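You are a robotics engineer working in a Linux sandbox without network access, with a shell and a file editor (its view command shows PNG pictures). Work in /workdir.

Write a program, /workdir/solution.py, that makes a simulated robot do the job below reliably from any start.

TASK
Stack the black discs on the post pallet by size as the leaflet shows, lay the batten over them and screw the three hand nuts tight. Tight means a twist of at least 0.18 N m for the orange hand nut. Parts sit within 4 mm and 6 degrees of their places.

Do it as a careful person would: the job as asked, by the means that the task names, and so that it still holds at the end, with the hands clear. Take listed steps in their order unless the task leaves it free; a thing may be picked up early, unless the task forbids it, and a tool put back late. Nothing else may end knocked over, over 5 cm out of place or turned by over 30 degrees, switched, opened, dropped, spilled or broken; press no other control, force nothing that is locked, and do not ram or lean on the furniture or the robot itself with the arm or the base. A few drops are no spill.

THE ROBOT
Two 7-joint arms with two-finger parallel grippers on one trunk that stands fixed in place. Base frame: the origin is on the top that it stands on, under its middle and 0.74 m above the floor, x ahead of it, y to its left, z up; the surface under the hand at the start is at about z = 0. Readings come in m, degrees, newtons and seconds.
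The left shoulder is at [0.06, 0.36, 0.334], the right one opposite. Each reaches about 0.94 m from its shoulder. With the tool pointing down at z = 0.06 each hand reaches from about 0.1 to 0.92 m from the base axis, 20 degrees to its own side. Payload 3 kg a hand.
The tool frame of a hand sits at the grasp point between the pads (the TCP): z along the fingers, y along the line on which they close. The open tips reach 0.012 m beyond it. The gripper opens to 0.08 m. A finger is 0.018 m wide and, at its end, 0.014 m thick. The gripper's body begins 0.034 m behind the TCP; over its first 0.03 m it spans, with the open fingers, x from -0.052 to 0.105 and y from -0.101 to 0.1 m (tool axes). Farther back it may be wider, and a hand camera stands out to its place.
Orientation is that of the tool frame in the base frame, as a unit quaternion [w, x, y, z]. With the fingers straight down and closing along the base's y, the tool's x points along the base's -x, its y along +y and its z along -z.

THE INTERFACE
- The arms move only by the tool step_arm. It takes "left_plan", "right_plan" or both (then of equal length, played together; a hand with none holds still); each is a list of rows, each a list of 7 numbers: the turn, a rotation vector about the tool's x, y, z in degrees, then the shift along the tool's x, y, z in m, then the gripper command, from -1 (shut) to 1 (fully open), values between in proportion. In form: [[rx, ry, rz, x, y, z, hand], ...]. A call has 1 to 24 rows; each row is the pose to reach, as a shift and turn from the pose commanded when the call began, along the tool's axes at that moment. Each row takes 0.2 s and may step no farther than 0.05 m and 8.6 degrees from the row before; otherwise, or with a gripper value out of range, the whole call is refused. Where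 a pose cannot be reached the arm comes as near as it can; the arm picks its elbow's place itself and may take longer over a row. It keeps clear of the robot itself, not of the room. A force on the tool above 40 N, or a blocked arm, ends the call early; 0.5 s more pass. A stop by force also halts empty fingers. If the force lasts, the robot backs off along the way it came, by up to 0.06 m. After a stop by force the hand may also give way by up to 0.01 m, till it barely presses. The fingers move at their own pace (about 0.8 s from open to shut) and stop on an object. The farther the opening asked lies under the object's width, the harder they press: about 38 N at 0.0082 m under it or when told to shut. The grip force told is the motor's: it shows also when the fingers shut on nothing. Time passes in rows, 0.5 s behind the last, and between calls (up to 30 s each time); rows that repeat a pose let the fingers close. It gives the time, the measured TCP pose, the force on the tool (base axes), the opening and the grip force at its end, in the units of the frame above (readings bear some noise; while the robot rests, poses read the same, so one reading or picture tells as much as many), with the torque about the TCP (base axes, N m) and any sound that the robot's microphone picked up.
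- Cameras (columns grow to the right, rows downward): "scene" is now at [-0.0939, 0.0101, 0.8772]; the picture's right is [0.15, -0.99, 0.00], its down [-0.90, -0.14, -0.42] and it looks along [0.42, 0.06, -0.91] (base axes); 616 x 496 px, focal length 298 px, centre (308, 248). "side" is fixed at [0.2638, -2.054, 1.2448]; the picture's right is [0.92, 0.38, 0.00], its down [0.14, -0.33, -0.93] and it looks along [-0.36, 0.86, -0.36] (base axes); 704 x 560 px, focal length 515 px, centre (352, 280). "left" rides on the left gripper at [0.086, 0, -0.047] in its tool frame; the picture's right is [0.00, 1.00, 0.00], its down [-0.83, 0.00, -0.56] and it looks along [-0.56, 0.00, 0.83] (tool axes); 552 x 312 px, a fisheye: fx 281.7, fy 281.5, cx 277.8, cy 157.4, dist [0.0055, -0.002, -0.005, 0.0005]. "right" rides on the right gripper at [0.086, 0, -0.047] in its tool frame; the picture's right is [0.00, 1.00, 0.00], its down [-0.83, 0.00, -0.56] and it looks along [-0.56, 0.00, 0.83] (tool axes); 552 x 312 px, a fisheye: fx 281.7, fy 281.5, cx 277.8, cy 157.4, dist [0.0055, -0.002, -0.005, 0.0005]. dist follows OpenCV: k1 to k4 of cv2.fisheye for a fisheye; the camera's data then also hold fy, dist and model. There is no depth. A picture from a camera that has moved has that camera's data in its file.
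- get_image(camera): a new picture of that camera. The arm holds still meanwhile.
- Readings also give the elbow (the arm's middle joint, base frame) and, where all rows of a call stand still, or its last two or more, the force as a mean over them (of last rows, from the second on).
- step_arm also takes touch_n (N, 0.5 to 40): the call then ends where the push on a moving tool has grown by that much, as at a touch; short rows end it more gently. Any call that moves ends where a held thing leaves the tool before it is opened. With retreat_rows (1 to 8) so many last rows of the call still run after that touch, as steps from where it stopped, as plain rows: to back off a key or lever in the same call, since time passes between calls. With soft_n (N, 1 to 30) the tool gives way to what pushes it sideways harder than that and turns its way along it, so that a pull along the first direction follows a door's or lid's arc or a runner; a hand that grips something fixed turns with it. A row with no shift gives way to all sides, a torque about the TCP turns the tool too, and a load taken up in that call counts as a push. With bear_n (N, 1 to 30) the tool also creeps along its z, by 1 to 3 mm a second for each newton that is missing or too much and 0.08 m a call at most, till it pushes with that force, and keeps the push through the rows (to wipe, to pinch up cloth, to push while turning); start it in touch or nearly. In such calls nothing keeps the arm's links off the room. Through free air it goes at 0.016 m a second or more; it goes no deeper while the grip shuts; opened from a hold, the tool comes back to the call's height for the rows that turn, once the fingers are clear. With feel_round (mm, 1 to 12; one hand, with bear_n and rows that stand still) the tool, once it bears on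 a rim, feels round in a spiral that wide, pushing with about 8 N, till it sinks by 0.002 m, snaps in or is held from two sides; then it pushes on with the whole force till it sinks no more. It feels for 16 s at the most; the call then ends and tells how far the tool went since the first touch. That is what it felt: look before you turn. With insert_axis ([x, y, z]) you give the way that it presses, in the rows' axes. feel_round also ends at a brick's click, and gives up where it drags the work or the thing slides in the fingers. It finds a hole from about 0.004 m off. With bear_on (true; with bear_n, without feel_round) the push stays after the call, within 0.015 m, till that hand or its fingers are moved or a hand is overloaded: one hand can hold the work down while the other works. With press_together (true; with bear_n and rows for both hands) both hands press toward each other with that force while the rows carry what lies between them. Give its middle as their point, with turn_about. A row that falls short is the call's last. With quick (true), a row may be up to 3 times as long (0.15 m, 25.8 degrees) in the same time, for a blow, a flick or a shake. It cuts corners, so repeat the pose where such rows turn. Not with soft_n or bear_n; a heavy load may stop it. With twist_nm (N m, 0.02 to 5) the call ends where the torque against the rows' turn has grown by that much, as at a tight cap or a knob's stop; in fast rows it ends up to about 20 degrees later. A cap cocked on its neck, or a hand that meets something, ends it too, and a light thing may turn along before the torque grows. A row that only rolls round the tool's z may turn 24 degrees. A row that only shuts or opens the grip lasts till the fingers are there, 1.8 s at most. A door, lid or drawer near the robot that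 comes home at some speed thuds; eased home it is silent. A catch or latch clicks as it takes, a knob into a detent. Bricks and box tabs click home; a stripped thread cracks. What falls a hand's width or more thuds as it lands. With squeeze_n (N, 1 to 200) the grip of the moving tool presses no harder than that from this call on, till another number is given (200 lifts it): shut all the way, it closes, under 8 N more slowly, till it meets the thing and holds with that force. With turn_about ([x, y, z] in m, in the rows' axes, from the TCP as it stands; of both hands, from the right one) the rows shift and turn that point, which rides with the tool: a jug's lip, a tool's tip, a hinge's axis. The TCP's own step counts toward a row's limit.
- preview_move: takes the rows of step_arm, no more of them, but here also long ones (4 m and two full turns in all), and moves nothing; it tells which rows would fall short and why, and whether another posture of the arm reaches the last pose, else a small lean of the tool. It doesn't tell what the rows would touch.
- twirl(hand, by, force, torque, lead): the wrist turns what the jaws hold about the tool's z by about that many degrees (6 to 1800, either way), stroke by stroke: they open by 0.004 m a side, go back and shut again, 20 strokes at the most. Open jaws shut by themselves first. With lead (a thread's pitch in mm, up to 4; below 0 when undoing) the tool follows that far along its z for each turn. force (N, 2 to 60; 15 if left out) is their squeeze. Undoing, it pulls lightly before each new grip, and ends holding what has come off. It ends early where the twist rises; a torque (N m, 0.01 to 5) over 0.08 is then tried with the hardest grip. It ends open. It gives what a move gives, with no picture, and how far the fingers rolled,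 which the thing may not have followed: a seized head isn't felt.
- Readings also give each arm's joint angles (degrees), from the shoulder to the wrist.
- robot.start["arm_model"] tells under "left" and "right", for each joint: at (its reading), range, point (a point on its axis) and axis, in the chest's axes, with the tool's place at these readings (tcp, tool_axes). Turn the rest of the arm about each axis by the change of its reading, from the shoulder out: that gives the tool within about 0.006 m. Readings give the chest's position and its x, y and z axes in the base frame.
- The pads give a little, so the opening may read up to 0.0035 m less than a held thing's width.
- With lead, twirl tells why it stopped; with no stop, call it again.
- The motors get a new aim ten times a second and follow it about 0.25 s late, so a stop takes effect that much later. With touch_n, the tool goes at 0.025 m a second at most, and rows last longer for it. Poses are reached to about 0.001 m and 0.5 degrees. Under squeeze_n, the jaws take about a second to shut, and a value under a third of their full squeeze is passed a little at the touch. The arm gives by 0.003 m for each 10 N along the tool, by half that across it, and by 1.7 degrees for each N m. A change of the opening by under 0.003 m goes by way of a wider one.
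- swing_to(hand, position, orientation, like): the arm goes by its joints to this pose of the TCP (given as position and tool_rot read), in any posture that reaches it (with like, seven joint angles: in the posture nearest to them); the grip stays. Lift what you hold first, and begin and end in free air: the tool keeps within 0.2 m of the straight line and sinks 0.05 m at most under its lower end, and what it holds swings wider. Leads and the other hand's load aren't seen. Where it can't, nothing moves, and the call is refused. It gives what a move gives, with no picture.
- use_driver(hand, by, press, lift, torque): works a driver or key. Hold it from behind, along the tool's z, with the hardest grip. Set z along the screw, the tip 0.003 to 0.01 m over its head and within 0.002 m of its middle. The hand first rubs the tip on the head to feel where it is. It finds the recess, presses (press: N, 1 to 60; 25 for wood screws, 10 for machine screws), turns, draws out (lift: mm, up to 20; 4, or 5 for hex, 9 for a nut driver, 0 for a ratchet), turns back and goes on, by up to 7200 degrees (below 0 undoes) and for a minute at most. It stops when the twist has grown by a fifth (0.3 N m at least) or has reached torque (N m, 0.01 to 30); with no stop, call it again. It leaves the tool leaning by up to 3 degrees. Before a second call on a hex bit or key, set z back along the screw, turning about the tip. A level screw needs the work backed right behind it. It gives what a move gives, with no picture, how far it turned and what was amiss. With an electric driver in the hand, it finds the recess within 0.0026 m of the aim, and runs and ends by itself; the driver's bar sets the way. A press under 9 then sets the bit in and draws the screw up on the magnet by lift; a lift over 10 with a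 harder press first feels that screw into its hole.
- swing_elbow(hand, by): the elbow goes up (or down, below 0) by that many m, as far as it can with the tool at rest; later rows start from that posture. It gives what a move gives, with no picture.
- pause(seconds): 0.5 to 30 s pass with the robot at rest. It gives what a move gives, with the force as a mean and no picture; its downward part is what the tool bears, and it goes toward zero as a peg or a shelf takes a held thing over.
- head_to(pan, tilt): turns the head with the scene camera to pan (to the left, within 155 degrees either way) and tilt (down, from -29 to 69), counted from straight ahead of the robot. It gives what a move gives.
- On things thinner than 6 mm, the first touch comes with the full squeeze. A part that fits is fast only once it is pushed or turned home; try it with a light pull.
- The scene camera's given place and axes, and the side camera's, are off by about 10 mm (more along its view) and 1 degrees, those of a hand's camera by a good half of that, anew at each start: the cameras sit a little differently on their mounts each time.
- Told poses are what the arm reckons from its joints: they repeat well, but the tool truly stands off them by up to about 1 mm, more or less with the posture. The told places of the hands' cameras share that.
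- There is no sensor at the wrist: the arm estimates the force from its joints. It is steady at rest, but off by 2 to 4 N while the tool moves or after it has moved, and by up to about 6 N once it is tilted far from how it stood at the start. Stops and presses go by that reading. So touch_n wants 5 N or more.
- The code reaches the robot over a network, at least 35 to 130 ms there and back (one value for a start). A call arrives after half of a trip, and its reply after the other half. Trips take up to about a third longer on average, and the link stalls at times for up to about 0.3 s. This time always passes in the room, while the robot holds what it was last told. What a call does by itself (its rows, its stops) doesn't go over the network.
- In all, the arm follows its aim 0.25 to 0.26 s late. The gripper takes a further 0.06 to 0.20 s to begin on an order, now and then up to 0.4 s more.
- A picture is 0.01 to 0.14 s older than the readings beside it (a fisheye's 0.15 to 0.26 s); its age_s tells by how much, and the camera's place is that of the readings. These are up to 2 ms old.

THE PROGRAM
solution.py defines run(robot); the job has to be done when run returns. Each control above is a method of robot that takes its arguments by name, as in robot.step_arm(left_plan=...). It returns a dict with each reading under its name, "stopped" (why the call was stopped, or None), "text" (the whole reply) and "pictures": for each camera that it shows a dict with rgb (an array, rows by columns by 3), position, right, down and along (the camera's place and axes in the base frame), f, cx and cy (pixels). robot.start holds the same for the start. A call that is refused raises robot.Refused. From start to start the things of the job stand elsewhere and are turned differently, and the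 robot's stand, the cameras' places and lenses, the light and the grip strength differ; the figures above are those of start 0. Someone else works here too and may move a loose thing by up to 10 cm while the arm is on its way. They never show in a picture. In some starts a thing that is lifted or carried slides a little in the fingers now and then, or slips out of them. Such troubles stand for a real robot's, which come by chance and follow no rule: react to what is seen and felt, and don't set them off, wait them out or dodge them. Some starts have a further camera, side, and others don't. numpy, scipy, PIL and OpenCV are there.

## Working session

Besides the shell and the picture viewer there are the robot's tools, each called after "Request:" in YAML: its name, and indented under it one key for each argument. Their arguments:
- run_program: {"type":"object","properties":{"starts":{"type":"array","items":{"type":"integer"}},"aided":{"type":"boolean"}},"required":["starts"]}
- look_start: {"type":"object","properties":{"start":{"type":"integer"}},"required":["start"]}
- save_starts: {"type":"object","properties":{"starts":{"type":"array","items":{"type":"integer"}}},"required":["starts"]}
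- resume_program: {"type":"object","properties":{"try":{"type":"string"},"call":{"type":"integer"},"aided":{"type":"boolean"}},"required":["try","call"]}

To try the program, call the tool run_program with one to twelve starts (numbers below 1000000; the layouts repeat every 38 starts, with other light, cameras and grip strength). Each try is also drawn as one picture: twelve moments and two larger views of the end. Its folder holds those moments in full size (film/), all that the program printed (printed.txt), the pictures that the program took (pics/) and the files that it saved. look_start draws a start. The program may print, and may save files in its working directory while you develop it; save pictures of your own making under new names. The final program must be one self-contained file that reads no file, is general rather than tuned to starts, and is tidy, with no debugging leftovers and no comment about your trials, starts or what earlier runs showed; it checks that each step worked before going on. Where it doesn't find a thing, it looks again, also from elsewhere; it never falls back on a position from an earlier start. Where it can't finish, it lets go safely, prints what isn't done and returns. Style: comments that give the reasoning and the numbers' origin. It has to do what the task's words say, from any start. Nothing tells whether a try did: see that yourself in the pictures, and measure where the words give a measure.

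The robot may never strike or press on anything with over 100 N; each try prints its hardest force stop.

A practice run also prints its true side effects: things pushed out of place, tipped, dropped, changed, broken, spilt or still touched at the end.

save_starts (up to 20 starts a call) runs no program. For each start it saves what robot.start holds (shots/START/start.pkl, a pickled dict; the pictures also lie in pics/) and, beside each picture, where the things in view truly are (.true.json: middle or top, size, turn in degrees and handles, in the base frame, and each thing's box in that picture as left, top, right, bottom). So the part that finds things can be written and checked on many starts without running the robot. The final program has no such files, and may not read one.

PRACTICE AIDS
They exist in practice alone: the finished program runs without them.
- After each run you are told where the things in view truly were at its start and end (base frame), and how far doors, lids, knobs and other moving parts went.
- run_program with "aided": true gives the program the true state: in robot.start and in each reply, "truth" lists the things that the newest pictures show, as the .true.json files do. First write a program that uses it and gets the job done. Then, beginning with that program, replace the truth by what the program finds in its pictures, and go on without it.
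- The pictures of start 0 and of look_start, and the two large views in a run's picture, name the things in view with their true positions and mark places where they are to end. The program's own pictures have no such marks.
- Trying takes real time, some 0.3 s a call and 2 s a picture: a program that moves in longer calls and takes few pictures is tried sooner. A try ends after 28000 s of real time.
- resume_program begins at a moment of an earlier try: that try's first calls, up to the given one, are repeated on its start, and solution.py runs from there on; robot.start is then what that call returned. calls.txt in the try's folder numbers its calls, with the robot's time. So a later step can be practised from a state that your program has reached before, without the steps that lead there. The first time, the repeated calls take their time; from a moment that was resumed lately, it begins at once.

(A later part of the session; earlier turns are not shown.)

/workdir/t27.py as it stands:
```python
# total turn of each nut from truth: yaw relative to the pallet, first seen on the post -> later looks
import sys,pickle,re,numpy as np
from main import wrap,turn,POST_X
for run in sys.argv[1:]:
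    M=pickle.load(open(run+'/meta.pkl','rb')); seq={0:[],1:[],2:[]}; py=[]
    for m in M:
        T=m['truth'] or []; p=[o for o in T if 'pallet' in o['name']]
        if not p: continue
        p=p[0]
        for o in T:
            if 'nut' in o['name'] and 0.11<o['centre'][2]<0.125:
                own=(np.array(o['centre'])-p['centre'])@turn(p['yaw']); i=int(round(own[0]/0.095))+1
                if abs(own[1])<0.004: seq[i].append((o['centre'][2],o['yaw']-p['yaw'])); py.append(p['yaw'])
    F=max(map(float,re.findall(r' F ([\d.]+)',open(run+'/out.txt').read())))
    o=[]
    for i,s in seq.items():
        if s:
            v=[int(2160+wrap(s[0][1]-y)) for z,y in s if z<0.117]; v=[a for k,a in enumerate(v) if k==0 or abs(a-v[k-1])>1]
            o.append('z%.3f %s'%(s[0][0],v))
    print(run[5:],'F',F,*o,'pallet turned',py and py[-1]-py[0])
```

Request:
run_program:
  starts: [103,106,109,111,112,113,114,115,116,117,118,119]
  aided: true

```text
start 103: the program ran to its end; ended at 1072 s after 635 calls; force stops 0; side effects: none; picture: runs/034_start103/film.png
truly, at the start (base frame, m): post pallet middle [0.38, 0.1, 0.062], turned -90.0 degrees; large black disc middle [0.258, 0.475, 0.01], turned -124.0 degrees; large black disc middle [0.4, -0.126, 0.01], turned -89.0 degrees; large black disc middle [0.5, 0.267, 0.01], turned 93.0 degrees; medium black disc middle [0.176, -0.255, 0.008], turned -94.0 degrees; medium black disc middle [0.381, 0.332, 0.008], turned -114.0 degrees; medium black disc middle [0.519, -0.194, 0.008], turned 87.0 degrees; medium black disc middle [0.45, 0.585, 0.008], turned 64.0 degrees; small black disc middle [0.494, 0.473, 0.006], turned -170.0 degrees; small black disc middle [0.301, -0.188,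 0.006], turned 156.0 degrees; small black disc middle [0.516, -0.077, 0.006], turned 31.0 degrees; small black disc middle [0.398, 0.415, 0.006], turned -51.0 degrees; small black disc middle [0.415, -0.34, 0.006], turned -91.0 degrees; clamp batten middle [0.124, 0.136, 0.006], turned 98.0 degrees; orange hand nut middle [0.244, -0.061, 0.008], turned 90.0 degrees; orange hand nut middle [0.24, -0.126, 0.008], turned 7.0 degrees
truly, at the end (base frame, m): post pallet middle [0.381, 0.098, 0.062], turned -91.0 degrees; large black disc middle [0.383, 0.192, 0.084], turned 164.0 degrees; large black disc middle [0.383, 0.192, 0.064], turned -46.0 degrees; large black disc middle [0.383, 0.192, 0.044], turned 62.0 degrees; medium black disc middle [0.381, 0.097, 0.086], turned -63.0 degrees; medium black disc middle [0.381, 0.098, 0.071], turned -160.0 degrees; medium black disc middle [0.381, 0.097, 0.041], turned 102.0 degrees; medium black disc middle [0.381, 0.097, 0.056], turned -16.0 degrees; small black disc middle [0.38, 0.003, 0.064], turned 130.0 degrees; small black disc middle [0.379, 0.002, 0.04], turned -175.0 degrees; small black disc middle [0.379, 0.002, 0.076], turned 15.0 degrees; small black disc middle [0.379, 0.002, 0.052], turned -98.0 degrees; small black disc middle [0.38, 0.003, 0.088], turned -42.0 degrees; clamp batten middle [0.381, 0.098, 0.1], turned 89.0 degrees; orange hand nut middle [0.383, 0.193, 0.114], turned 16.0 degrees; orange hand nut middle [0.381, 0.098, 0.114], turned -8.0 degrees
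put on small disc 5: the right hand did not get through (stopped in row 5 (right hand): the held thing left the tool; the commanded pose is now the measured one)
Done.

start 106: the program ran to its end; ended at 1208 s after 666 calls; force stops 0; side effects: none; picture: runs/034_start106/film.png
truly, at the start (base frame, m): post pallet middle [0.425, 0.02, 0.062], turned 81.0 degrees; large black disc middle [0.442, 0.243, 0.01], turned -120.0 degrees; medium black disc middle [0.299, -0.241, 0.008], turned -145.0 degrees; medium black disc middle [0.594, -0.344, 0.008], turned -61.0 degrees; medium black disc middle [0.387, 0.431, 0.008], turned 48.0 degrees; small black disc middle [0.429, 0.352, 0.006], turned 146.0 degrees; small black disc middle [0.505, -0.313, 0.006], turned -42.0 degrees; small black disc middle [0.478, -0.227, 0.006], turned -132.0 degrees; small black disc middle [0.547, 0.361, 0.006], turned -154.0 degrees; small black disc middle [0.34, -0.379, 0.006], turned 32.0 degrees; clamp batten middle [0.156, 0.143, 0.006], turned -166.0 degrees; orange hand nut middle [0.295, -0.174, 0.008], turned -178.0 degrees; leaflet middle [0.645, 0.025, 0.133], turned -89.0 degrees
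truly, at the end (base frame, m): post pallet middle [0.423, 0.02, 0.062], turned 80.0 degrees; large black disc middle [0.405, -0.073, 0.084], turned -110.0 degrees; large black disc middle [0.405, -0.072, 0.044], turned -153.0 degrees; large black disc middle [0.405, -0.073, 0.064], turned -175.0 degrees; medium black disc middle [0.423, 0.021, 0.056], turned -111.0 degrees; medium black disc middle [0.422, 0.02, 0.071], turned -125.0 degrees; medium black disc middle [0.422, 0.02, 0.086], turned -11.0 degrees; medium black disc middle [0.422, 0.021, 0.041], turned -7.0 degrees; small black disc middle [0.441, 0.114, 0.064], turned 106.0 degrees; small black disc middle [0.44, 0.113, 0.04], turned -7.0 degrees; small black disc middle [0.44, 0.114, 0.052], turned -113.0 degrees; small black disc middle [0.44, 0.114, 0.076], turned 166.0 degrees; small black disc middle [0.439, 0.114, 0.088], turned 82.0 degrees; clamp batten middle [0.423, 0.021, 0.1], turned -100.0 degrees; orange hand nut middle [0.406, -0.073, 0.114], turned 135.0 degrees; orange hand nut middle [0.423, 0.02, 0.114], turned 104.0 degrees
put on large disc 3: it is no longer where it was
Done.

start 109: the program ran to its end; ended at 1220 s after 716 calls; force stops 0; side effects: none; picture: runs/034_start109/film.png
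truly, at the start (base frame, m): post pallet middle [0.367, 0.035, 0.062], turned -91.0 degrees; large black disc middle [0.01, 0.187, 0.01], turned -149.0 degrees; large black disc middle [0.323, -0.173, 0.01], turned 120.0 degrees; large black disc middle [0.408, 0.27, 0.01], turned 42.0 degrees; medium black disc middle [0.152, -0.268, 0.008], turned -117.0 degrees; medium black disc middle [0.306, 0.252, 0.008], turned 128.0 degrees; medium black disc middle [0.528, -0.205, 0.008], turned 136.0 degrees; medium black disc middle [0.281, 0.454, 0.008], turned 154.0 degrees; small black disc middle [0.258, 0.384, 0.006], turned 95.0 degrees; small black disc middle [0.233, -0.263, 0.006], turned -154.0 degrees; small black disc middle [0.426, -0.263, 0.006], turned 4.0 degrees; small black disc middle [0.506, 0.415, 0.006], turned -134.0 degrees; small black disc middle [0.25, -0.409, 0.006], turned 113.0 degrees; clamp batten middle [0.201, 0.063, 0.006], turned -116.0 degrees; orange hand nut middle [0.143, -0.107, 0.008], turned 21.0 degrees; orange hand nut middle [0.247, -0.173, 0.008], turned -3.0 degrees
truly, at the end (base frame, m): post pallet middle [0.366, 0.036, 0.062], turned -92.0 degrees; large black disc middle [0.369, 0.13, 0.084], turned -8.0 degrees; large black disc middle [0.369, 0.13, 0.064], turned 178.0 degrees; large black disc middle [0.37, 0.13, 0.044], turned 11.0 degrees; medium black disc middle [0.367, 0.036, 0.086], turned -117.0 degrees; medium black disc middle [0.367, 0.036, 0.041], turned 156.0 degrees; medium black disc middle [0.367, 0.036, 0.056], turned 89.0 degrees; medium black disc middle [0.366, 0.036, 0.071], turned 84.0 degrees; small black disc middle [0.364, -0.059, 0.088], turned 39.0 degrees; small black disc middle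 [0.363, -0.059, 0.064], turned -142.0 degrees; small black disc middle [0.363, -0.059, 0.04], turned 46.0 degrees; small black disc middle [0.363, -0.059, 0.052], turned 164.0 degrees; small black disc middle [0.364, -0.059, 0.076], turned 175.0 degrees; clamp batten middle [0.367, 0.035, 0.1], turned -92.0 degrees; orange hand nut middle [0.366, 0.036, 0.114], turned -7.0 degrees; orange hand nut middle [0.37, 0.131, 0.114], turned -31.0 degrees
put on medium disc 4: the fingers did not get down to it
Done.

start 111: the program ran to its end; ended at 1081 s after 609 calls; force stops 0; side effects: none; picture: runs/034_start111/film.png
truly, at the start (base frame, m): post pallet middle [0.362, 0.005, 0.062], turned -91.0 degrees; large black disc middle [0.401, -0.203, 0.01], turned 89.0 degrees; large black disc middle [0.496, 0.08, 0.01], turned 41.0 degrees; medium black disc middle [0.282, -0.266, 0.008], turned -38.0 degrees; medium black disc middle [0.461, 0.207, 0.008], turned -97.0 degrees; medium black disc middle [0.443, -0.306, 0.008], turned -25.0 degrees; medium black disc middle [0.364, 0.441, 0.008], turned -126.0 degrees; small black disc middle [0.397, 0.353, 0.006], turned 26.0 degrees; small black disc middle [0.365, -0.297, 0.006], turned 172.0 degrees; small black disc middle [0.537, -0.202, 0.006], turned -128.0 degrees; small black disc middle [0.541, 0.337, 0.006], turned 111.0 degrees; small black disc middle [0.503, -0.396, 0.006], turned 160.0 degrees; clamp batten middle [0.154, 0.03, 0.006], turned 70.0 degrees; orange hand nut middle [0.251, -0.12, 0.008], turned 146.0 degrees; orange hand nut middle [0.284, -0.195, 0.008], turned -119.0 degrees; leaflet middle [0.663, 0.058, 0.133], turned -87.0 degrees
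truly, at the end (base frame, m): post pallet middle [0.363, 0.006, 0.062], turned -92.0 degrees; large black disc middle [0.366, 0.101, 0.084], turned 54.0 degrees; large black disc middle [0.366, 0.101, 0.064], turned 177.0 degrees; large black disc middle [0.366, 0.101, 0.044], turned 25.0 degrees; medium black disc middle [0.363, 0.006, 0.056], turned 6.0 degrees; medium black disc middle [0.363, 0.005, 0.041], turned -115.0 degrees; medium black disc middle [0.364, 0.006, 0.071], turned 18.0 degrees; medium black disc middle [0.363, 0.006, 0.086], turned 172.0 degrees; small black disc middle [0.361, -0.088, 0.064], turned -20.0 degrees; small black disc middle [0.36, -0.089, 0.052], turned -174.0 degrees; small black disc middle [0.361, -0.088, 0.04], turned -129.0 degrees; small black disc middle [0.361, -0.088, 0.076], turned 34.0 degrees; small black disc middle [0.361, -0.089, 0.088], turned -136.0 degrees; clamp batten middle [0.363, 0.005, 0.1], turned 88.0 degrees; orange hand nut middle [0.363, 0.006, 0.114], turned 88.0 degrees; orange hand nut middle [0.365, 0.101, 0.114], turned 168.0 degrees
Done.

start 112: the program ran to its end; ended at 950 s after 577 calls; force stops 0; side effects: none; picture: runs/034_start112/film.png
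truly, at the start (base frame, m): post pallet middle [0.393, 0.219, 0.062], turned -96.0 degrees; large black disc middle [0.246, 0.562, 0.01], turned 108.0 degrees; large black disc middle [0.364, -0.028, 0.01], turned 11.0 degrees; large black disc middle [0.493, 0.46, 0.01], turned 125.0 degrees; medium black disc middle [0.394, 0.443, 0.008], turned 77.0 degrees; medium black disc middle [0.475, -0.121, 0.008], turned -173.0 degrees; medium black disc middle [0.372, 0.618, 0.008], turned 87.0 degrees; small black disc middle [0.309, 0.428, 0.006], turned -163.0 degrees; small black disc middle [0.344, -0.148, 0.006], turned 97.0 degrees; small black disc middle [0.475, 0.0, 0.006], turned -1.0 degrees; small black disc middle [0.564, 0.579, 0.006], turned 37.0 degrees; clamp batten middle [0.224, 0.17, 0.006], turned -114.0 degrees; orange hand nut middle [0.273, -0.031, 0.008], turned -4.0 degrees; leaflet middle [0.653, 0.209, 0.133], turned -89.0 degrees
truly, at the end (base frame, m): post pallet middle [0.392, 0.22, 0.062], turned -99.0 degrees; large black disc middle [0.408, 0.315, 0.084], turned 20.0 degrees; large black disc middle [0.408, 0.314, 0.044], turned 32.0 degrees; large black disc middle [0.408, 0.315, 0.064], turned 101.0 degrees; medium black disc middle [0.392, 0.22, 0.041], turned -129.0 degrees; medium black disc middle [0.393, 0.22, 0.086], turned 23.0 degrees; medium black disc middle [0.392, 0.221, 0.056], turned -152.0 degrees; medium black disc middle [0.393, 0.22, 0.071], turned 18.0 degrees; small black disc middle [0.377, 0.126, 0.088], turned -116.0 degrees; small black disc middle [0.378, 0.126, 0.04], turned 132.0 degrees; small black disc middle [0.378, 0.126, 0.076], turned 20.0 degrees; small black disc middle [0.377, 0.126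, 0.064], turned -17.0 degrees; small black disc middle [0.377, 0.126, 0.052], turned -116.0 degrees; clamp batten middle [0.392, 0.221, 0.1], turned 81.0 degrees; orange hand nut middle [0.392, 0.22, 0.114], turned 174.0 degrees; orange hand nut middle [0.407, 0.314, 0.114], turned -44.0 degrees
Done.

start 113: the program ran to its end; ended at 1141 s after 706 calls; force stops 0; side effects: none; picture: runs/034_start113/film.png
truly, at the start (base frame, m): post pallet middle [0.371, 0.21, 0.062], turned -95.0 degrees; large black disc middle [0.166, 0.552, 0.01], turned -65.0 degrees; large black disc middle [0.357, -0.059, 0.01], turned 11.0 degrees; large black disc middle [0.418, 0.433, 0.01], turned 112.0 degrees; medium black disc middle [0.279, -0.113, 0.008], turned -6.0 degrees; medium black disc middle [0.307, 0.436, 0.008], turned 155.0 degrees; medium black disc middle [0.474, -0.158, 0.008], turned 23.0 degrees; medium black disc middle [0.384, 0.644, 0.008], turned -179.0 degrees; small black disc middle [0.282, 0.558, 0.006], turned 144.0 degrees; small black disc middle [0.28, -0.233, 0.006], turned 70.0 degrees; small black disc middle [0.444, -0.056, 0.006], turned 9.0 degrees; small black disc middle [0.432, 0.535, 0.006], turned -99.0 degrees; small black disc middle [0.369, -0.279, 0.006], turned -168.0 degrees; clamp batten middle [0.243, 0.225, 0.006], turned -92.0 degrees; orange hand nut middle [0.127, 0.064, 0.008], turned 72.0 degrees; orange hand nut middle [0.14, 0.007, 0.008], turned 70.0 degrees
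truly, at the end (base frame, m): post pallet middle [0.37, 0.212, 0.062], turned -95.0 degrees; large black disc middle [0.38, 0.307, 0.084], turned -144.0 degrees; large black disc middle [0.38, 0.306, 0.044], turned 36.0 degrees; large black disc middle [0.379, 0.306, 0.064], turned 62.0 degrees; medium black disc middle [0.371, 0.212, 0.056], turned 34.0 degrees; medium black disc middle [0.371, 0.211, 0.086], turned 100.0 degrees; medium black disc middle [0.371, 0.212, 0.041], turned 46.0 degrees; medium black disc middle [0.371, 0.211, 0.071], turned 116.0 degrees; small black disc middle [0.362, 0.117, 0.088], turned 100.0 degrees; small black disc middle [0.362, 0.117, 0.076], turned 109.0 degrees; small black disc middle [0.362, 0.117, 0.064], turned 33.0 degrees; small black disc middle [0.362, 0.117, 0.04], turned -149.0 degrees; small black disc middle [0.362, 0.117, 0.052], turned -129.0 degrees; clamp batten middle [0.37, 0.212, 0.1], turned -95.0 degrees; orange hand nut middle [0.361, 0.117, 0.114], turned 81.0 degrees; orange hand nut middle [0.379, 0.307, 0.114], turned -123.0 degrees
put on small disc 5: the left hand did not get through (stopped in row 9 (left hand): the held thing left the tool; the commanded pose is now the measured one)
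put on small disc 5: the left hand did not get through (stopped in row 9 (left hand): the held thing left the tool; the commanded pose is now the measured one)
Done.

start 114: the program ran to its end; ended at 1070 s after 659 calls; force stops 0; side effects: none; picture: runs/034_start114/film.png
truly, at the start (base frame, m): post pallet middle [0.418, 0.099, 0.062], turned -82.0 degrees; large black disc middle [0.195, 0.408, 0.01], turned -44.0 degrees; large black disc middle [0.281, -0.154, 0.01], turned -141.0 degrees; large black disc middle [0.491, 0.328, 0.01], turned 35.0 degrees; medium black disc middle [0.361, -0.318, 0.008], turned -3.0 degrees; medium black disc middle [0.36, 0.372, 0.008], turned -158.0 degrees; medium black disc middle [0.528, -0.234, 0.008], turned 81.0 degrees; medium black disc middle [0.388, 0.571, 0.008], turned -15.0 degrees; small black disc middle [0.28, 0.507, 0.006], turned -12.0 degrees; small black disc middle [0.387, -0.192, 0.006], turned 93.0 degrees; small black disc middle [0.52, -0.124, 0.006], turned -114.0 degrees; small black disc middle [0.422, 0.449, 0.006], turned 146.0 degrees; small black disc middle [0.413, -0.417, 0.006], turned 137.0 degrees; clamp batten middle [0.182, 0.078, 0.006], turned -19.0 degrees; orange hand nut middle [0.161, -0.024, 0.008], turned -89.0 degrees; orange hand nut middle [0.246, -0.061, 0.008], turned 72.0 degrees
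truly, at the end (base frame, m): post pallet middle [0.42, 0.099, 0.062], turned -83.0 degrees; large black disc middle [0.409, 0.193, 0.084], turned -27.0 degrees; large black disc middle [0.409, 0.193, 0.064], turned -104.0 degrees; large black disc middle [0.409, 0.193, 0.044], turned -2.0 degrees; medium black disc middle [0.42, 0.099, 0.086], turned 60.0 degrees; medium black disc middle [0.42, 0.099, 0.071], turned 162.0 degrees; medium black disc middle [0.42, 0.099, 0.056], turned 116.0 degrees; medium black disc middle [0.42, 0.099, 0.041], turned -83.0 degrees; small black disc middle [0.431, 0.005, 0.088], turned -77.0 degrees; small black disc middle [0.431, 0.005, 0.052], turned 113.0 degrees; small black disc middle [0.431, 0.004, 0.04], turned -94.0 degrees; small black disc middle [0.431, 0.005, 0.076], turned 92.0 degrees; small black disc middle [0.431, 0.004, 0.064], turned -157.0 degrees; clamp batten middle [0.419, 0.098, 0.1], turned -83.0 degrees; orange hand nut middle [0.42, 0.099, 0.114], turned -71.0 degrees; orange hand nut middle [0.408, 0.193, 0.114], turned 44.0 degrees
put on medium disc 2: it is no longer where it was
Done.

start 115: the program ran to its end; ended at 1228 s after 728 calls; force stops 0; side effects: none; picture: runs/034_start115/film.png
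truly, at the start (base frame, m): post pallet middle [0.365, -0.002, 0.062], turned -85.0 degrees; large black disc middle [0.127, 0.227, 0.01], turned -127.0 degrees; large black disc middle [0.395, -0.278, 0.01], turned 71.0 degrees; large black disc middle [0.52, 0.164, 0.01], turned -96.0 degrees; medium black disc middle [0.29, -0.225, 0.008], turned -122.0 degrees; medium black disc middle [0.427, 0.234, 0.008], turned 37.0 degrees; medium black disc middle [0.522, -0.326, 0.008], turned -167.0 degrees; medium black disc middle [0.315, 0.393, 0.008], turned 73.0 degrees; small black disc middle [0.291, 0.282, 0.006], turned 150.0 degrees; small black disc middle [0.311, -0.346, 0.006], turned 3.0 degrees; small black disc middle [0.528, -0.161, 0.006], turned -104.0 degrees; small black disc middle [0.399, 0.367, 0.006], turned -97.0 degrees; small black disc middle [0.519, -0.487, 0.006], turned -172.0 degrees; clamp batten middle [0.139, 0.005, 0.006], turned 84.0 degrees; orange hand nut middle [0.207, -0.161, 0.008], turned 75.0 degrees; orange hand nut middle [0.086, -0.186, 0.008], turned -60.0 degrees
truly, at the end (base frame, m): post pallet middle [0.366, -0.001, 0.062], turned -86.0 degrees; large black disc middle [0.359, 0.094, 0.084], turned 169.0 degrees; large black disc middle [0.359, 0.094, 0.044], turned 75.0 degrees; large black disc middle [0.36, 0.094, 0.064], turned -106.0 degrees; medium black disc middle [0.366, -0.001, 0.071], turned -131.0 degrees; medium black disc middle [0.366, -0.001, 0.041], turned 12.0 degrees; medium black disc middle [0.366, -0.001, 0.056], turned -118.0 degrees; medium black disc middle [0.366, -0.001, 0.086], turned 45.0 degrees; small black disc middle [0.373, -0.095, 0.052], turned 125.0 degrees; small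 black disc middle [0.374, -0.096, 0.064], turned 22.0 degrees; small black disc middle [0.373, -0.096, 0.088], turned -129.0 degrees; small black disc middle [0.373, -0.095, 0.076], turned -153.0 degrees; small black disc middle [0.373, -0.096, 0.04], turned -108.0 degrees; clamp batten middle [0.366, -0.001, 0.1], turned 94.0 degrees; orange hand nut middle [0.366, -0.001, 0.114], turned 48.0 degrees; orange hand nut middle [0.373, -0.096, 0.114], turned -138.0 degrees
put on medium disc 2: the left hand did not get through (stopped in row 5 (left hand): the held thing left the tool; the commanded pose is now the measured one)
put on medium disc 4: it is no longer where it was
Done.

start 116: the program ran to its end; ended at 1026 s after 618 calls; force stops 0; side effects: none; picture: runs/034_start116/film.png
truly, at the start (base frame, m): post pallet middle [0.417, 0.097, 0.062], turned -76.0 degrees; large black disc middle [0.251, 0.439, 0.01], turned -72.0 degrees; large black disc middle [0.383, -0.125, 0.01], turned 85.0 degrees; large black disc middle [0.488, 0.332, 0.01], turned -73.0 degrees; medium black disc middle [0.272, -0.13, 0.008], turned 8.0 degrees; medium black disc middle [0.363, 0.345, 0.008], turned 75.0 degrees; medium black disc middle [0.555, -0.199, 0.008], turned 79.0 degrees; small black disc middle [0.415, 0.469, 0.006], turned 34.0 degrees; small black disc middle [0.212, -0.225, 0.006], turned 80.0 degrees; small black disc middle [0.469, -0.118, 0.006], turned -121.0 degrees; small black disc middle [0.594, 0.417, 0.006], turned -104.0 degrees; small black disc middle [0.401, -0.269, 0.006], turned -99.0 degrees; clamp batten middle [0.158, 0.166, 0.006], turned 48.0 degrees; orange hand nut middle [0.248, -0.031,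 0.008], turned 84.0 degrees; orange hand nut middle [0.287, -0.208, 0.008], turned 163.0 degrees; orange hand nut middle [0.196, 0.306, 0.008], turned 166.0 degrees
truly, at the end (base frame, m): post pallet middle [0.418, 0.098, 0.062], turned -77.0 degrees; large black disc middle [0.398, 0.191, 0.084], turned -122.0 degrees; large black disc middle [0.397, 0.19, 0.064], turned 68.0 degrees; large black disc middle [0.398, 0.191, 0.044], turned -105.0 degrees; medium black disc middle [0.419, 0.098, 0.041], turned 36.0 degrees; medium black disc middle [0.418, 0.099, 0.071], turned 45.0 degrees; medium black disc middle [0.418, 0.099, 0.056], turned 92.0 degrees; medium black disc middle [0.419, 0.098, 0.086], turned -89.0 degrees; small black disc middle [0.441, 0.006, 0.064], turned -13.0 degrees; small black disc middle [0.441, 0.006, 0.076], turned 92.0 degrees; small black disc middle [0.44, 0.005, 0.088], turned 117.0 degrees; small black disc middle [0.439, 0.005, 0.052], turned -151.0 degrees; small black disc middle [0.439, 0.005, 0.04], turned -71.0 degrees; clamp batten middle [0.418, 0.099, 0.1], turned -77.0 degrees; orange hand nut middle [0.397, 0.191, 0.114], turned 41.0 degrees; orange hand nut middle [0.418, 0.098, 0.114], turned 148.0 degrees
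Done.

start 117: the program ran to its end; ended at 1064 s after 644 calls; force stops 0; side effects: none; picture: runs/034_start117/film.png
truly, at the start (base frame, m): post pallet middle [0.38, 0.1, 0.062], turned -90.0 degrees; large black disc middle [0.247, 0.312, 0.01], turned 102.0 degrees; large black disc middle [0.372, -0.144, 0.01], turned -43.0 degrees; large black disc middle [0.509, 0.256, 0.01], turned 91.0 degrees; medium black disc middle [0.242, -0.208, 0.008], turned 62.0 degrees; medium black disc middle [0.419, 0.314, 0.008], turned 157.0 degrees; medium black disc middle [0.551, -0.219, 0.008], turned 107.0 degrees; medium black disc middle [0.291, 0.464, 0.008], turned -30.0 degrees; small black disc middle [0.402, 0.411, 0.006], turned -179.0 degrees; small black disc middle [0.443, -0.24, 0.006], turned -132.0 degrees; small black disc middle [0.47, -0.143, 0.006], turned 3.0 degrees; small black disc middle [0.469, 0.458, 0.006], turned 158.0 degrees; small black disc middle [0.364, -0.422, 0.006], turned 60.0 degrees; clamp batten middle [0.145, 0.111, 0.006], turned -107.0 degrees; orange hand nut middle [0.268, -0.088, 0.008], turned -107.0 degrees; orange hand nut middle [0.16, -0.048, 0.008], turned 2.0 degrees
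truly, at the end (base frame, m): post pallet middle [0.379, 0.1, 0.062], turned -91.0 degrees; large black disc middle [0.382, 0.195, 0.084], turned 71.0 degrees; large black disc middle [0.382, 0.194, 0.044], turned -30.0 degrees; large black disc middle [0.382, 0.195, 0.064], turned 71.0 degrees; medium black disc middle [0.379, 0.099, 0.041], turned 91.0 degrees; medium black disc middle [0.379, 0.099, 0.071], turned -143.0 degrees; medium black disc middle [0.379, 0.099, 0.056], turned 91.0 degrees; medium black disc middle [0.379, 0.099, 0.086], turned -117.0 degrees; small black disc middle [0.377, 0.004, 0.04], turned 133.0 degrees; small black disc middle [0.377, 0.005, 0.052], turned -118.0 degrees; small black disc middle [0.377, 0.005, 0.064], turned 15.0 degrees; small black disc middle [0.378, 0.004, 0.076], turned 97.0 degrees; small black disc middle [0.377, 0.004, 0.088], turned 121.0 degrees; clamp batten middle [0.379, 0.1, 0.1], turned -91.0 degrees; orange hand nut middle [0.379, 0.1, 0.114], turned -157.0 degrees; orange hand nut middle [0.381, 0.195, 0.114], turned -62.0 degrees
put on large disc 2: it is no longer where it was
Done.

start 118: the program ran to its end; ended at 954 s after 591 calls; force stops 0; side effects: none; picture: runs/034_start118/film.png
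truly, at the start (base frame, m): post pallet middle [0.376, 0.121, 0.062], turned -90.0 degrees; large black disc middle [0.288, 0.502, 0.01], turned -113.0 degrees; large black disc middle [0.391, -0.137, 0.01], turned -148.0 degrees; large black disc middle [0.473, 0.352, 0.01], turned 171.0 degrees; medium black disc middle [0.168, -0.175, 0.008], turned 21.0 degrees; medium black disc middle [0.392, 0.331, 0.008], turned 163.0 degrees; medium black disc middle [0.543, -0.235, 0.008], turned 25.0 degrees; medium black disc middle [0.396, 0.559, 0.008], turned 110.0 degrees; small black disc middle [0.371, 0.431, 0.006], turned 110.0 degrees; small black disc middle [0.387, -0.225, 0.006], turned -126.0 degrees; small black disc middle [0.492, -0.147, 0.006], turned -167.0 degrees; small black disc middle [0.573, 0.422, 0.006], turned -19.0 degrees; small black disc middle [0.239, -0.261, 0.006], turned -68.0 degrees; clamp batten middle [0.227, 0.167, 0.006], turned -73.0 degrees; orange hand nut middle [0.253, -0.076, 0.008], turned 35.0 degrees; orange hand nut middle [0.313, -0.093, 0.008], turned 155.0 degrees
truly, at the end (base frame, m): post pallet middle [0.377, 0.122, 0.062], turned -91.0 degrees; large black disc middle [0.379, 0.218, 0.084], turned 172.0 degrees; large black disc middle [0.38, 0.218, 0.064], turned -120.0 degrees; large black disc middle [0.379, 0.218, 0.044], turned 139.0 degrees; medium black disc middle [0.376, 0.122, 0.056], turned 93.0 degrees; medium black disc middle [0.377, 0.122, 0.071], turned -123.0 degrees; medium black disc middle [0.377, 0.122, 0.086], turned 9.0 degrees; medium black disc middle [0.377, 0.122, 0.041], turned 34.0 degrees; small black disc middle [0.374, 0.027, 0.076], turned 63.0 degrees; small black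 disc middle [0.375, 0.028, 0.04], turned -98.0 degrees; small black disc middle [0.374, 0.027, 0.052], turned -154.0 degrees; small black disc middle [0.375, 0.027, 0.064], turned -66.0 degrees; small black disc middle [0.374, 0.027, 0.088], turned -54.0 degrees; clamp batten middle [0.376, 0.123, 0.1], turned -91.0 degrees; orange hand nut middle [0.379, 0.217, 0.114], turned -10.0 degrees; orange hand nut middle [0.377, 0.122, 0.114], turned 78.0 degrees
Done.

start 119: the program ran to its end; ended at 1215 s after 739 calls; force stops 0; side effects: none; picture: runs/034_start119/film.png
truly, at the start (base frame, m): post pallet middle [0.456, -0.022, 0.062], turned -88.0 degrees; large black disc middle [0.173, 0.246, 0.01], turned -140.0 degrees; large black disc middle [0.374, -0.245, 0.01], turned -30.0 degrees; large black disc middle [0.627, 0.262, 0.01], turned -14.0 degrees; medium black disc middle [0.357, -0.414, 0.008], turned -179.0 degrees; medium black disc middle [0.449, 0.211, 0.008], turned 101.0 degrees; medium black disc middle [0.525, -0.36, 0.008], turned 62.0 degrees; medium black disc middle [0.466, 0.536, 0.008], turned -176.0 degrees; small black disc middle [0.418, 0.313, 0.006], turned 102.0 degrees; small black disc middle [0.275, -0.364, 0.006], turned -145.0 degrees; small black disc middle [0.521, -0.258, 0.006], turned 88.0 degrees; small black disc middle [0.505, 0.423, 0.006], turned 80.0 degrees; small black disc middle [0.232, -0.51, 0.006], turned 151.0 degrees; clamp batten middle [0.275, 0.03, 0.006], turned -103.0 degrees; orange hand nut middle [0.237, -0.164, 0.008], turned 4.0 degrees; orange hand nut middle [0.253, -0.257, 0.008], turned 21.0 degrees
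truly, at the end (base frame, m): post pallet middle [0.455, -0.02, 0.062], turned -90.0 degrees; large black disc middle [0.455, 0.074, 0.064], turned -179.0 degrees; large black disc middle [0.455, 0.076, 0.044], turned 15.0 degrees; large black disc middle [0.455, 0.076, 0.084], turned 32.0 degrees; medium black disc middle [0.456, -0.02, 0.086], turned -136.0 degrees; medium black disc middle [0.455, -0.02, 0.056], turned 57.0 degrees; medium black disc middle [0.455, -0.02, 0.071], turned 104.0 degrees; medium black disc middle [0.455, -0.02, 0.041], turned 108.0 degrees; small black disc middle [0.455, -0.115, 0.04], turned 72.0 degrees; small black disc middle [0.455, -0.114, 0.064], turned -11.0 degrees; small black disc middle [0.455, -0.115, 0.076], turned -44.0 degrees; small black disc middle [0.455, -0.114, 0.052], turned 20.0 degrees; small black disc middle [0.455, -0.115, 0.088], turned -137.0 degrees; clamp batten middle [0.454, -0.02, 0.1], turned -90.0 degrees; orange hand nut middle [0.455, -0.02, 0.114], turned -9.0 degrees; orange hand nut middle [0.455, 0.075, 0.114], turned 6.0 degrees
put on medium disc 3: it slipped from the fingers
put on small disc 2: it has slid in the fingers
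Done.
```

```bash
cd /workdir; python3 t27.py runs/034_* 2>&1 | cut -c1-150; grep -B3 -A6 "did not get down" runs/034_start109/out.txt | cut -c1-200; grep -B8 "PRINT.*did not get down" runs/034_start109/log.txt | cut -c1-250; grep -c preview_move runs/034_*/log.txt | tr '\n' ' '; grep -h "out of reach\|REFUSED" runs/034_*/log.txt | cut -c1-200 | head -20
```

```text
034_start103 F 28.5 z0.121 [2197, 2203] z0.121 [2199, 2205] pallet turned -1.0
034_start106 F 20.6 z0.121 [2195, 2197] z0.121 [2193, 2198] pallet turned -1.0
034_start109 F 36.4 z0.121 [2202, 2203] z0.121 [2201, 2202] pallet turned 0.0
034_start111 F 45.3 z0.121 [2200] z0.121 [2201] pallet turned -1.0
034_start112 F 32.5 z0.121 [2205, 2206] z0.121 [2203, 2206] pallet turned -3.0
034_start113 F 22.7 z0.121 [2199] z0.121 [2200] pallet turned 0.0
034_start114 F 38.4 z0.121 [2199, 2209] z0.121 [2206, 2208] pallet turned -1.0
034_start115 F 44.4 z0.121 [2204, 2206] z0.121 [2212] pallet turned -1.0
034_start116 F 30.7 z0.121 [2202] z0.121 [2202, 2203] pallet turned -1.0
034_start117 F 29.5 z0.121 [2207, 2208] z0.121 [2208] pallet turned -1.0
034_start118 F 27.9 z0.121 [2198, 2203] z0.121 [2203, 2206] pallet turned -1.0
034_start119 F 45.7 z0.121 [2202] z0.121 [2202] pallet turned -2.0
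251 398   shows medium disc 3 True 
251 398 pick right medium [ 0.1523 -0.2683] [  0.13  46.24   0.02 -43.76  55.  ] shift 
268 422   seen medium d[-0.1  0.8] sw-0.2 like0.99 view1.00 w 0.0703 F 0.0
268 422 PRINT put on medium disc 4: the fingers did not get down to it
272 431   locate r 0.98 shift [-0.8 -0.2] 0.1 yaw -91.3
272 431   shows medium disc 4 False 
302 476 missing [0, 0, 0, 0, 0] []
302 476 strays [0, 0, 0, 0, 0] []
302 476 pick right medium [ 0.1529 -0.2672] [ 0.14 44.97  0.02 -0.03 55.  ] shift 
319 500   seen medium d[-1.1 -0.7] sw-0.2 like1.00 view1.00 w 0.0479 F 36.0
[0.6] 262 422.1 pause r {'seconds': 0.5} [ 0.1525 -0.204   0.0656] F [1.6, -0.2, 0.0] w 0.0703 [ 67  13   5 159 -18  64  -2]  
[1.5] 263 get_image r
[0.2] 264 preview_move r
[0.8] 265 423.2 step_arm r {'right_plan': 2} [ 0.1523 -0.2473  0.0353] F [-0.1, 1.1, 1.5] w 0.0703 [ 68  17   0 164 -22  54   0]  
[0.3] 266 preview_move r
[0.5] 267 424.1 step_arm r {'right_plan': 1} [ 0.1521 -0.2471  0.0354] F [-0.1, 0.6, 1.4] w 0.0703 [ 68  17   0 164 -22  54   0]  
[0.7] 268 425.1 step_arm r {'right_plan': 2} [ 0.152  -0.2032  0.0655] F [0.4, 1.6, 2.0] w 0.0703 [ 68  13   4 159 -17  63  -2]  
   #   seen medium d[-0.1  0.8] sw-0.2 like0.99 view1.00 w 0.0703 F 0.0
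   # PRINT put on medium disc 4: the fingers did not get down to it
runs/034_start103/log.txt:12 runs/034_start106/log.txt:16 runs/034_start109/log.txt:33 runs/034_start111/log.txt:12 runs/034_start112/log.txt:14 runs/034_start113/log.txt:15 runs/034_start114/log.txt:9 runs/034_start115/log.txt:28 runs/034_start116/log.txt:15 runs/034_start117/log.txt:15 runs/034_start118/log.txt:15 runs/034_start119/log.txt:19 REFUSED swing_to right [ 0.3579 -0.8409  0.2866] [-58.   6.  -0. 118.  -0.  56.   0.] it found no way there; nothing moved
REFUSED swing_to right [ 0.38   -0.5099  0.16  ] [-27.  -8.  -0. 154.   6.  48.  12.] it found no way there; nothing moved
```

View /workdir/runs/034_start109/film.png

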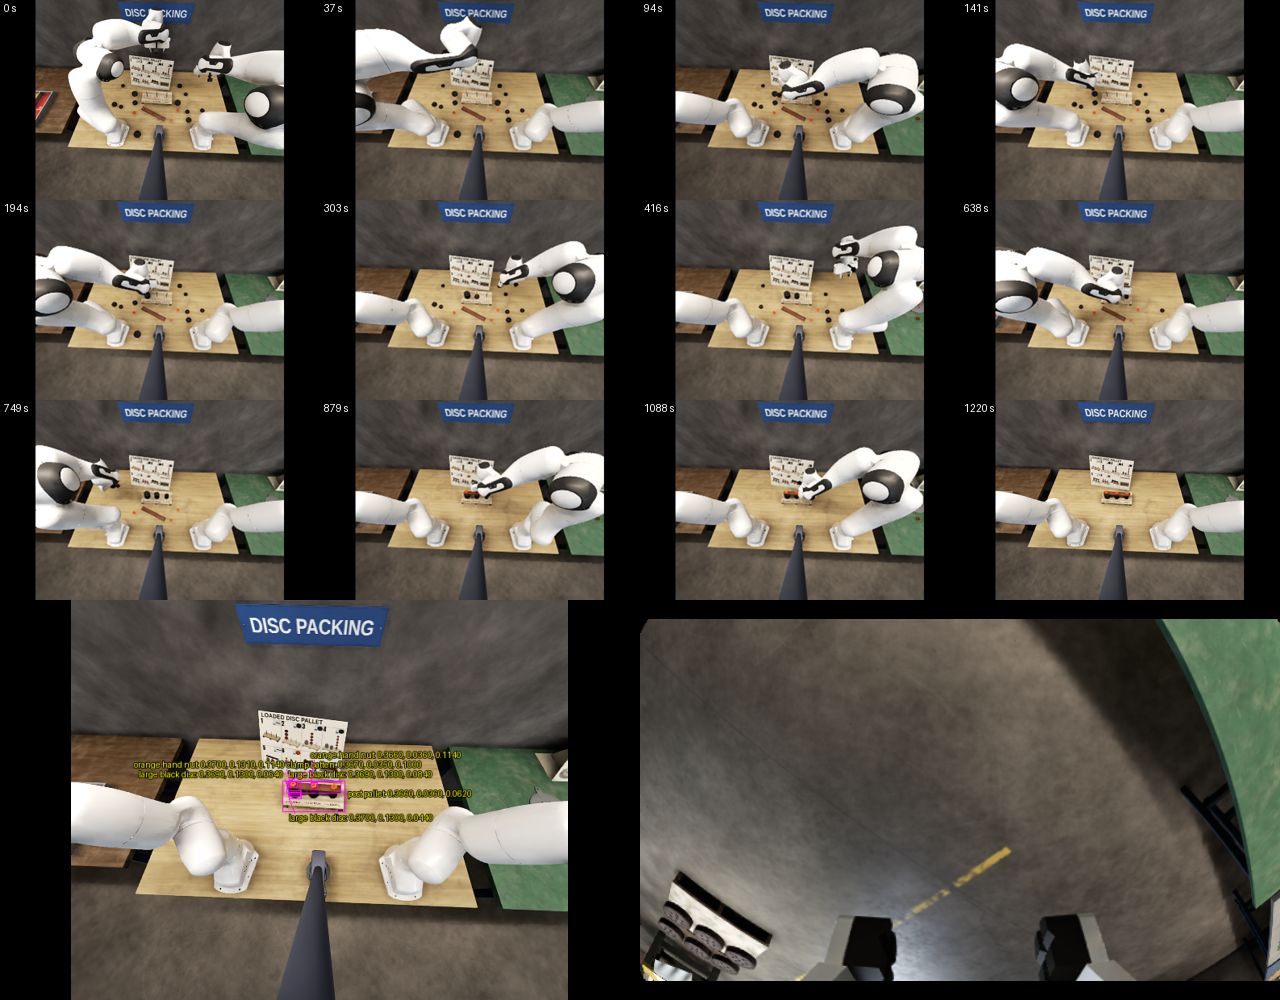

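```bash
cd /workdir && cat src/d_shot.py src/e_pallet.py
```

```text
# ---------------------------------------------------------------------------------------------
# Pictures, and fitting known outlines to them
# ---------------------------------------------------------------------------------------------

def told_mount(picture, P, R):
    """A hand camera's turn (rotation vector) and place in the tool's frame, as the robot tells them."""
    axes = np.array([picture['right'], picture['down'], picture['along']]).T
    return np.array([*Rotation.from_matrix(R.T @ axes).as_rotvec(), *(R.T @ (picture['position'] - P))])


def circle(radius, count=48):
    angle = np.linspace(0, 2 * np.pi, count, endpoint=False)
    return radius * np.stack([np.cos(angle), np.sin(angle), 0 * angle], 1)


def box(x, y, z):
    """Points all over a box; with a fisheye, its corners alone would not span its picture."""
    return np.stack(np.meshgrid(*[np.linspace(*ends, 7) for ends in (x, y, z)]), -1).reshape(-1, 3)


def grid(x, y, z, pitch):
    """Points on a level plane, with x along the columns and y along the rows."""
    X, Y = np.meshgrid(np.arange(x[0], x[1] + pitch / 2, pitch), np.arange(y[0], y[1] + pitch / 2, pitch))
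    return np.stack([X, Y, np.full_like(X, z)], -1)


def sample(image, pixels):
    pixels = np.asarray(pixels, np.float32)
    flat = pixels.reshape(len(pixels), -1, 2)
    return cv2.remap(image, flat, None, cv2.INTER_LINEAR, borderMode=cv2.BORDER_REPLICATE).reshape(pixels.shape[:-1])


class Shot:
    """A picture from a hand's camera, with the pose of that hand.

    The mount is shared by all shots of a hand, so that calibrating it corrects earlier shots too."""

    def __init__(self, picture, pose, opening, mount):
        self.pose, self.mount = pose, mount
        self.focal, self.centre = np.array([picture['f'], picture['fy']]), np.array([picture['cx'], picture['cy']])
        self.distortion = [*picture['dist'][::-1], 1.0]
        # Logarithms make contrasts the same in any light; the 10 keeps the grain down in the dark.
        red, green, blue = np.log(cv2.GaussianBlur(picture['rgb'].astype(np.float32), (0, 0), 0.7) + 10).transpose(2, 0, 1)
        self.light, self.redness, self.paleness = (red + green) / 2, red - green, blue - red
        self.fingers = [box((-0.012, 0.012), side * (opening / 2 + np.array(y)), z) @ pose[1].T + pose[0]
                        for side in (1, -1) for y, z in (((-0.002, 0.018), (-0.012, 0.013)), ((0.002, 0.030), (-0.04, -0.005)))]

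    def camera(self):
        P, R = self.pose
        return P + R @ self.mount[3:], R @ Rotation.from_rotvec(self.mount[:3]).as_matrix()

    def project(self, points):
        origin, axes = self.camera()
        local = (points - origin) @ axes
        aside = norm(local[..., :2], axis=-1) + 1e-12
        angle = np.arctan2(aside, local[..., 2])
        bent = angle * np.polyval(self.distortion, np.minimum(angle, 1.3) ** 2)      # 1.3 rad lies past the corners
        return self.centre + self.focal * local[..., :2] * (bent / aside)[..., None]

    def clear_of(self, bodies=(), margin=2):
        """Which pixels show neither the fingers nor these convex bodies (each given as points)."""
        mask = np.zeros(self.light.shape, np.float32)
        mask[3:-3, 3:-3] = 1
        for body in (*self.fingers, *bodies):
            hull = cv2.convexHull(self.project(body).round().astype(np.int32))
            cv2.fillConvexPoly(mask, hull, 0)
            cv2.polylines(mask, [hull], True, 0, 2 * margin)
        return mask


def find_edges(shot, image, points, onward, reach, line=False):
    """Looks across an outline that runs counterclockwise, up to reach pixels to either side, for where
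    the image rises outward most steeply, or for a thin dark line.

    Returns the pixels found, the outline's normals in the picture and how strong each find is."""
    pixels = shot.project(points)
    along = shot.project(points + 1e-5 * onward) - pixels
    along /= norm(along, axis=1, keepdims=True)
    normals = np.stack([-along[:, 1], along[:, 0]], 1)
    steps = np.arange(-reach - 2.5, reach + 2.6, 0.5)
    across = pixels[:, None] + steps[:, None] * normals[:, None]
    profile = sum(sample(image, across + shift * along[:, None]) for shift in (-1, 0, 1)) / 3
    if line:
        response = np.minimum(profile[:, :-8], profile[:, 8:]) - profile[:, 4:-4]
    else:
        response = profile[:, 6:-2] - profile[:, 2:-6]
    steps = steps[4:-4]
    best = 1 + (response * (1 - 0.3 * (steps / reach) ** 2))[:, 1:-1].argmax(1)       # near finds are likelier
    before, peak, after = (response[np.arange(len(best)), best + i] for i in (-1, 0, 1))
    between = ((after - before) / (2 * np.maximum(2 * peak - before - after, 1e-6))).clip(-1, 1)
    return pixels + (steps[best] + 0.5 * between)[:, None] * normals, normals, peak


# ---------------------------------------------------------------------------------------------
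# Finding the pallet by what is printed on its deck, and calibrating the cameras on it
# ---------------------------------------------------------------------------------------------

RING_RADIUS = (0.0315, 0.0265, 0.0215)       # the rings printed round the posts
RINGS = np.concatenate([circle(radius) + (x, 0, DECK_Z) for radius, x in zip(RING_RADIUS, POST_X)])
RINGS_ONWARD = np.tile(np.cross(UP, circle(1.0)), (3, 1))
RINGS_FOUND = 0.05                           # the rings score about 0.15, other print about 0.03
PRINT_PITCH = 0.0005
PRINT_GRID = grid((-0.144, 0.144), (-0.064, 0.064), DECK_Z, PRINT_PITCH)


def upright(xy, radius, low, high):
    return np.concatenate([circle(radius, 24) + at(xy, z) for z in np.linspace(low, high, 4)])


def posts_of(pallet):
    return [pallet.to_base(upright((x, 0), POST_RADIUS + 0.001, DECK_Z, POST_TOP)) for x in POST_X]


def ink(shot, points, pitch, hidden=(), black=np.inf):
    """A top view of the thin dark lines (under 0.007 wide) at a grid of points, and where it is valid.

    It is not valid behind the hidden bodies, nor on broad patches that are darker than the rest by black."""
    pixels = shot.project(points)
    light = sample(shot.light, pixels)
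    kernel = np.ones((2 * int(round(0.0035 / pitch)) + 1,) * 2, np.uint8)
    ground = cv2.morphologyEx(light, cv2.MORPH_CLOSE, kernel)
    valid = (sample(shot.clear_of(hidden), pixels) > 0.99) & (cv2.erode(ground, kernel) > np.median(ground) - black)
    return ground - light, valid


def search_rings(shot, frame, span, heights):
    """The best place for the three rings within span of a frame's origin: (score, pallet, height).

    A camera that sits too low or high on its mount shows the deck at another height."""
    pitch, yaws = 0.0015, np.arange(0, 360, 1.0)
    from_middle = norm(grid((-0.039, 0.039), (-0.039, 0.039), 0, pitch), axis=-1)
    to_end = turn(yaws)[:, :2, 0] * POST_X[2] / pitch
    best = (-1.0, None, None)
    for height in heights:
        points = frame.to_base(grid((-span[0], span[0]), (-span[1], span[1]), height, pitch))
        dark, valid = ink(shot, points, pitch)
        dark = np.minimum(dark, 0.08) * valid                  # faint lines count as much as bold ones
        maps = []
        for radius in RING_RADIUS:
            on, near = (np.exp(-0.5 * ((from_middle - radius) / width) ** 2) for width in (0.001, 0.003))
            maps.append(cv2.filter2D(dark, -1, (on / on.sum() - near / near.sum()).astype(np.float32)))
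        rows, columns = np.unravel_index(np.argpartition(-maps[1], 300, axis=None)[:300], dark.shape)
        middles = np.stack([columns, rows], 1)[:, None]
        scores = np.array([sample(score, middles + side * to_end) for score, side in zip(maps, (-1, 0, 1))])
        total = scores.sum(0) + 3 * scores.min(0)
        i, j = np.unravel_index(total.argmax(), total.shape)
        if total[i, j] > best[0]:
            best = (total[i, j], Thing('pallet', points[rows[i], columns[i], :2], wrap(frame.yaw + yaws[j])), height)
    return best


def find_rings(shot, pallet, reach, height=DECK_Z):
    """Where the rings show near their expected place: (points on the pallet, pixels, normals)."""
    pixels, normals, strength = find_edges(shot, shot.light, pallet.to_base(RINGS) + (height - DECK_Z) * UP,
                                           RINGS_ONWARD @ turn(pallet.yaw).T, reach, line=True)
    seen = (strength > 0.015) & (sample(shot.clear_of(posts_of(pallet)), pixels) > 0.99)
    return RINGS[seen], pixels[seen], normals[seen]


def calibrate(shots, pallet):
    """Corrects the mount of the shots' camera so that they all put the rings in one place.

    The shots are taken at several yaws and heights: only the true mount makes them agree.
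    Returns the pallet's place and the shots that show it."""
    searches = [search_rings(shot, pallet, (0.17, 0.08), DECK_Z + np.arange(-0.024, 0.025, 0.003)) for shot in shots]
    good = [i for i, (score, found, _) in enumerate(searches) if score > RINGS_FOUND and abs(wrap(found.yaw - pallet.yaw)) < 8]
    if np.ptp([0] + [wrap(yaw_of(shots[i].pose[1]) - yaw_of(shots[good[0]].pose[1])) for i in good]) < 80:
        raise Setback('the pallet shows in too few pictures to calibrate a camera')
    finds = [find_rings(shots[i], searches[i][1], 3, searches[i][2]) for i in good]
    shots = [shots[i] for i in good]
    mount, told = shots[0].mount, shots[0].mount.copy()
    spread = np.array([0.01] * 3 + [0.006] * 3)         # a mount is off by about 0.6 degrees and 0.006

    def misses(values):
        mount[:] = told + spread * values[:6]
        trial = Thing('pallet', values[6:8], values[8])
        return np.concatenate([((shot.project(trial.to_base(points)) - pixels) * normals).sum(1)
                               for shot, (points, pixels, normals) in zip(shots, finds)] + [0.3 * values[:6]])

    values = np.array([0.0] * 6 + [*pallet.xy, pallet.yaw])
    for _ in range(2):
        values = least_squares(misses, values, loss='soft_l1', f_scale=0.3, x_scale='jac').x
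        miss, pallet = np.median(abs(misses(values))), Thing('pallet', values[6:8], values[8])
        finds = [find_rings(shot, pallet, 2) for shot in shots]
    if miss > 0.6:                                      # pixels; the arm's own errors leave 0.1 to 0.3
        mount[:] = told
        raise Setback('the pictures of the pallet do not agree')
    return pallet, shots


def learn_print(shots, pallet):
    """The deck's rings and labels in the pallet's frame. The labels stay in sight beside full stacks."""
    total, weights = 0, 1e-6
    for shot in shots:
        points = pallet.to_base(PRINT_GRID)
        dark, valid = ink(shot, points, PRINT_PITCH, posts_of(pallet))
        weight = valid * (0.2 / norm(points - shot.camera()[0], axis=-1)) ** 6       # near views are the sharpest
        total, weights = total + weight * dark, weights + weight
    return (total / weights).astype(np.float32)


def align_print(shot, pallet, pattern, hidden):
    """Moves the pallet, by up to some 0.004, till its print matches the shot: (likeness, pallet).

    hidden(pallet) gives the bodies known to stand in front of the deck; a stray disc is told by its black."""
    x, y = PRINT_GRID[..., 0], PRINT_GRID[..., 1]
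    for blur in (5, 5, 3, 2, 1.5, 1.5):
        dark, valid = ink(shot, pallet.to_base(PRINT_GRID), PRINT_PITCH, hidden(pallet), black=0.9)
        if (pattern * valid).sum() < 0.1 * pattern.sum():
            return 0.0, pallet
        seen, known = (cv2.GaussianBlur(image * valid, (0, 0), blur) for image in (dark, pattern))
        by_y, by_x = np.gradient(known, PRINT_PITCH)
        # seen = gain * (known, shifted and turned a little) + offset
        terms = np.stack([-by_x, -by_y, by_x * y - by_y * x, known, np.ones_like(x)], -1)[valid]
        dx, dy, angle, gain, _ = np.linalg.lstsq(terms, seen[valid], rcond=None)[0]
        if gain < 0.05:
            return 0.0, pallet
        pallet = Thing('pallet', pallet.to_base([dx / gain, dy / gain, 0])[:2], pallet.yaw + np.degrees(angle / gain))
    return np.corrcoef(seen[valid], known[valid])[0, 1], pallet


def search_print(shot, pallet, pattern, hidden):
    """The likeliest places of the print within 0.13 and 40 degrees of where the pallet was."""
    pitch, places = 4 * PRINT_PITCH, []
    small = cv2.GaussianBlur(pattern, (0, 0), 2)[::4, ::4]
    small = small - cv2.GaussianBlur(small, (0, 0), 4)
    for yaw in pallet.yaw + np.arange(-40, 41, 2.0):
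        frame = Thing('pallet', pallet.xy, yaw)
        points = frame.to_base(grid((-0.274, 0.274), (-0.194, 0.194), DECK_Z, pitch))
        dark, valid = ink(shot, points, pitch, hidden)
        score = cv2.matchTemplate(np.minimum(dark, 0.3) * valid, small, cv2.TM_CCORR)
        _, peak, _, (column, row) = cv2.minMaxLoc(score)
        places.append((peak, Thing('pallet', points[row + len(small) // 2, column + small.shape[1] // 2, :2], yaw)))
    return [place for _, place in sorted(places, key=lambda entry: -entry[0])[:4]]
```

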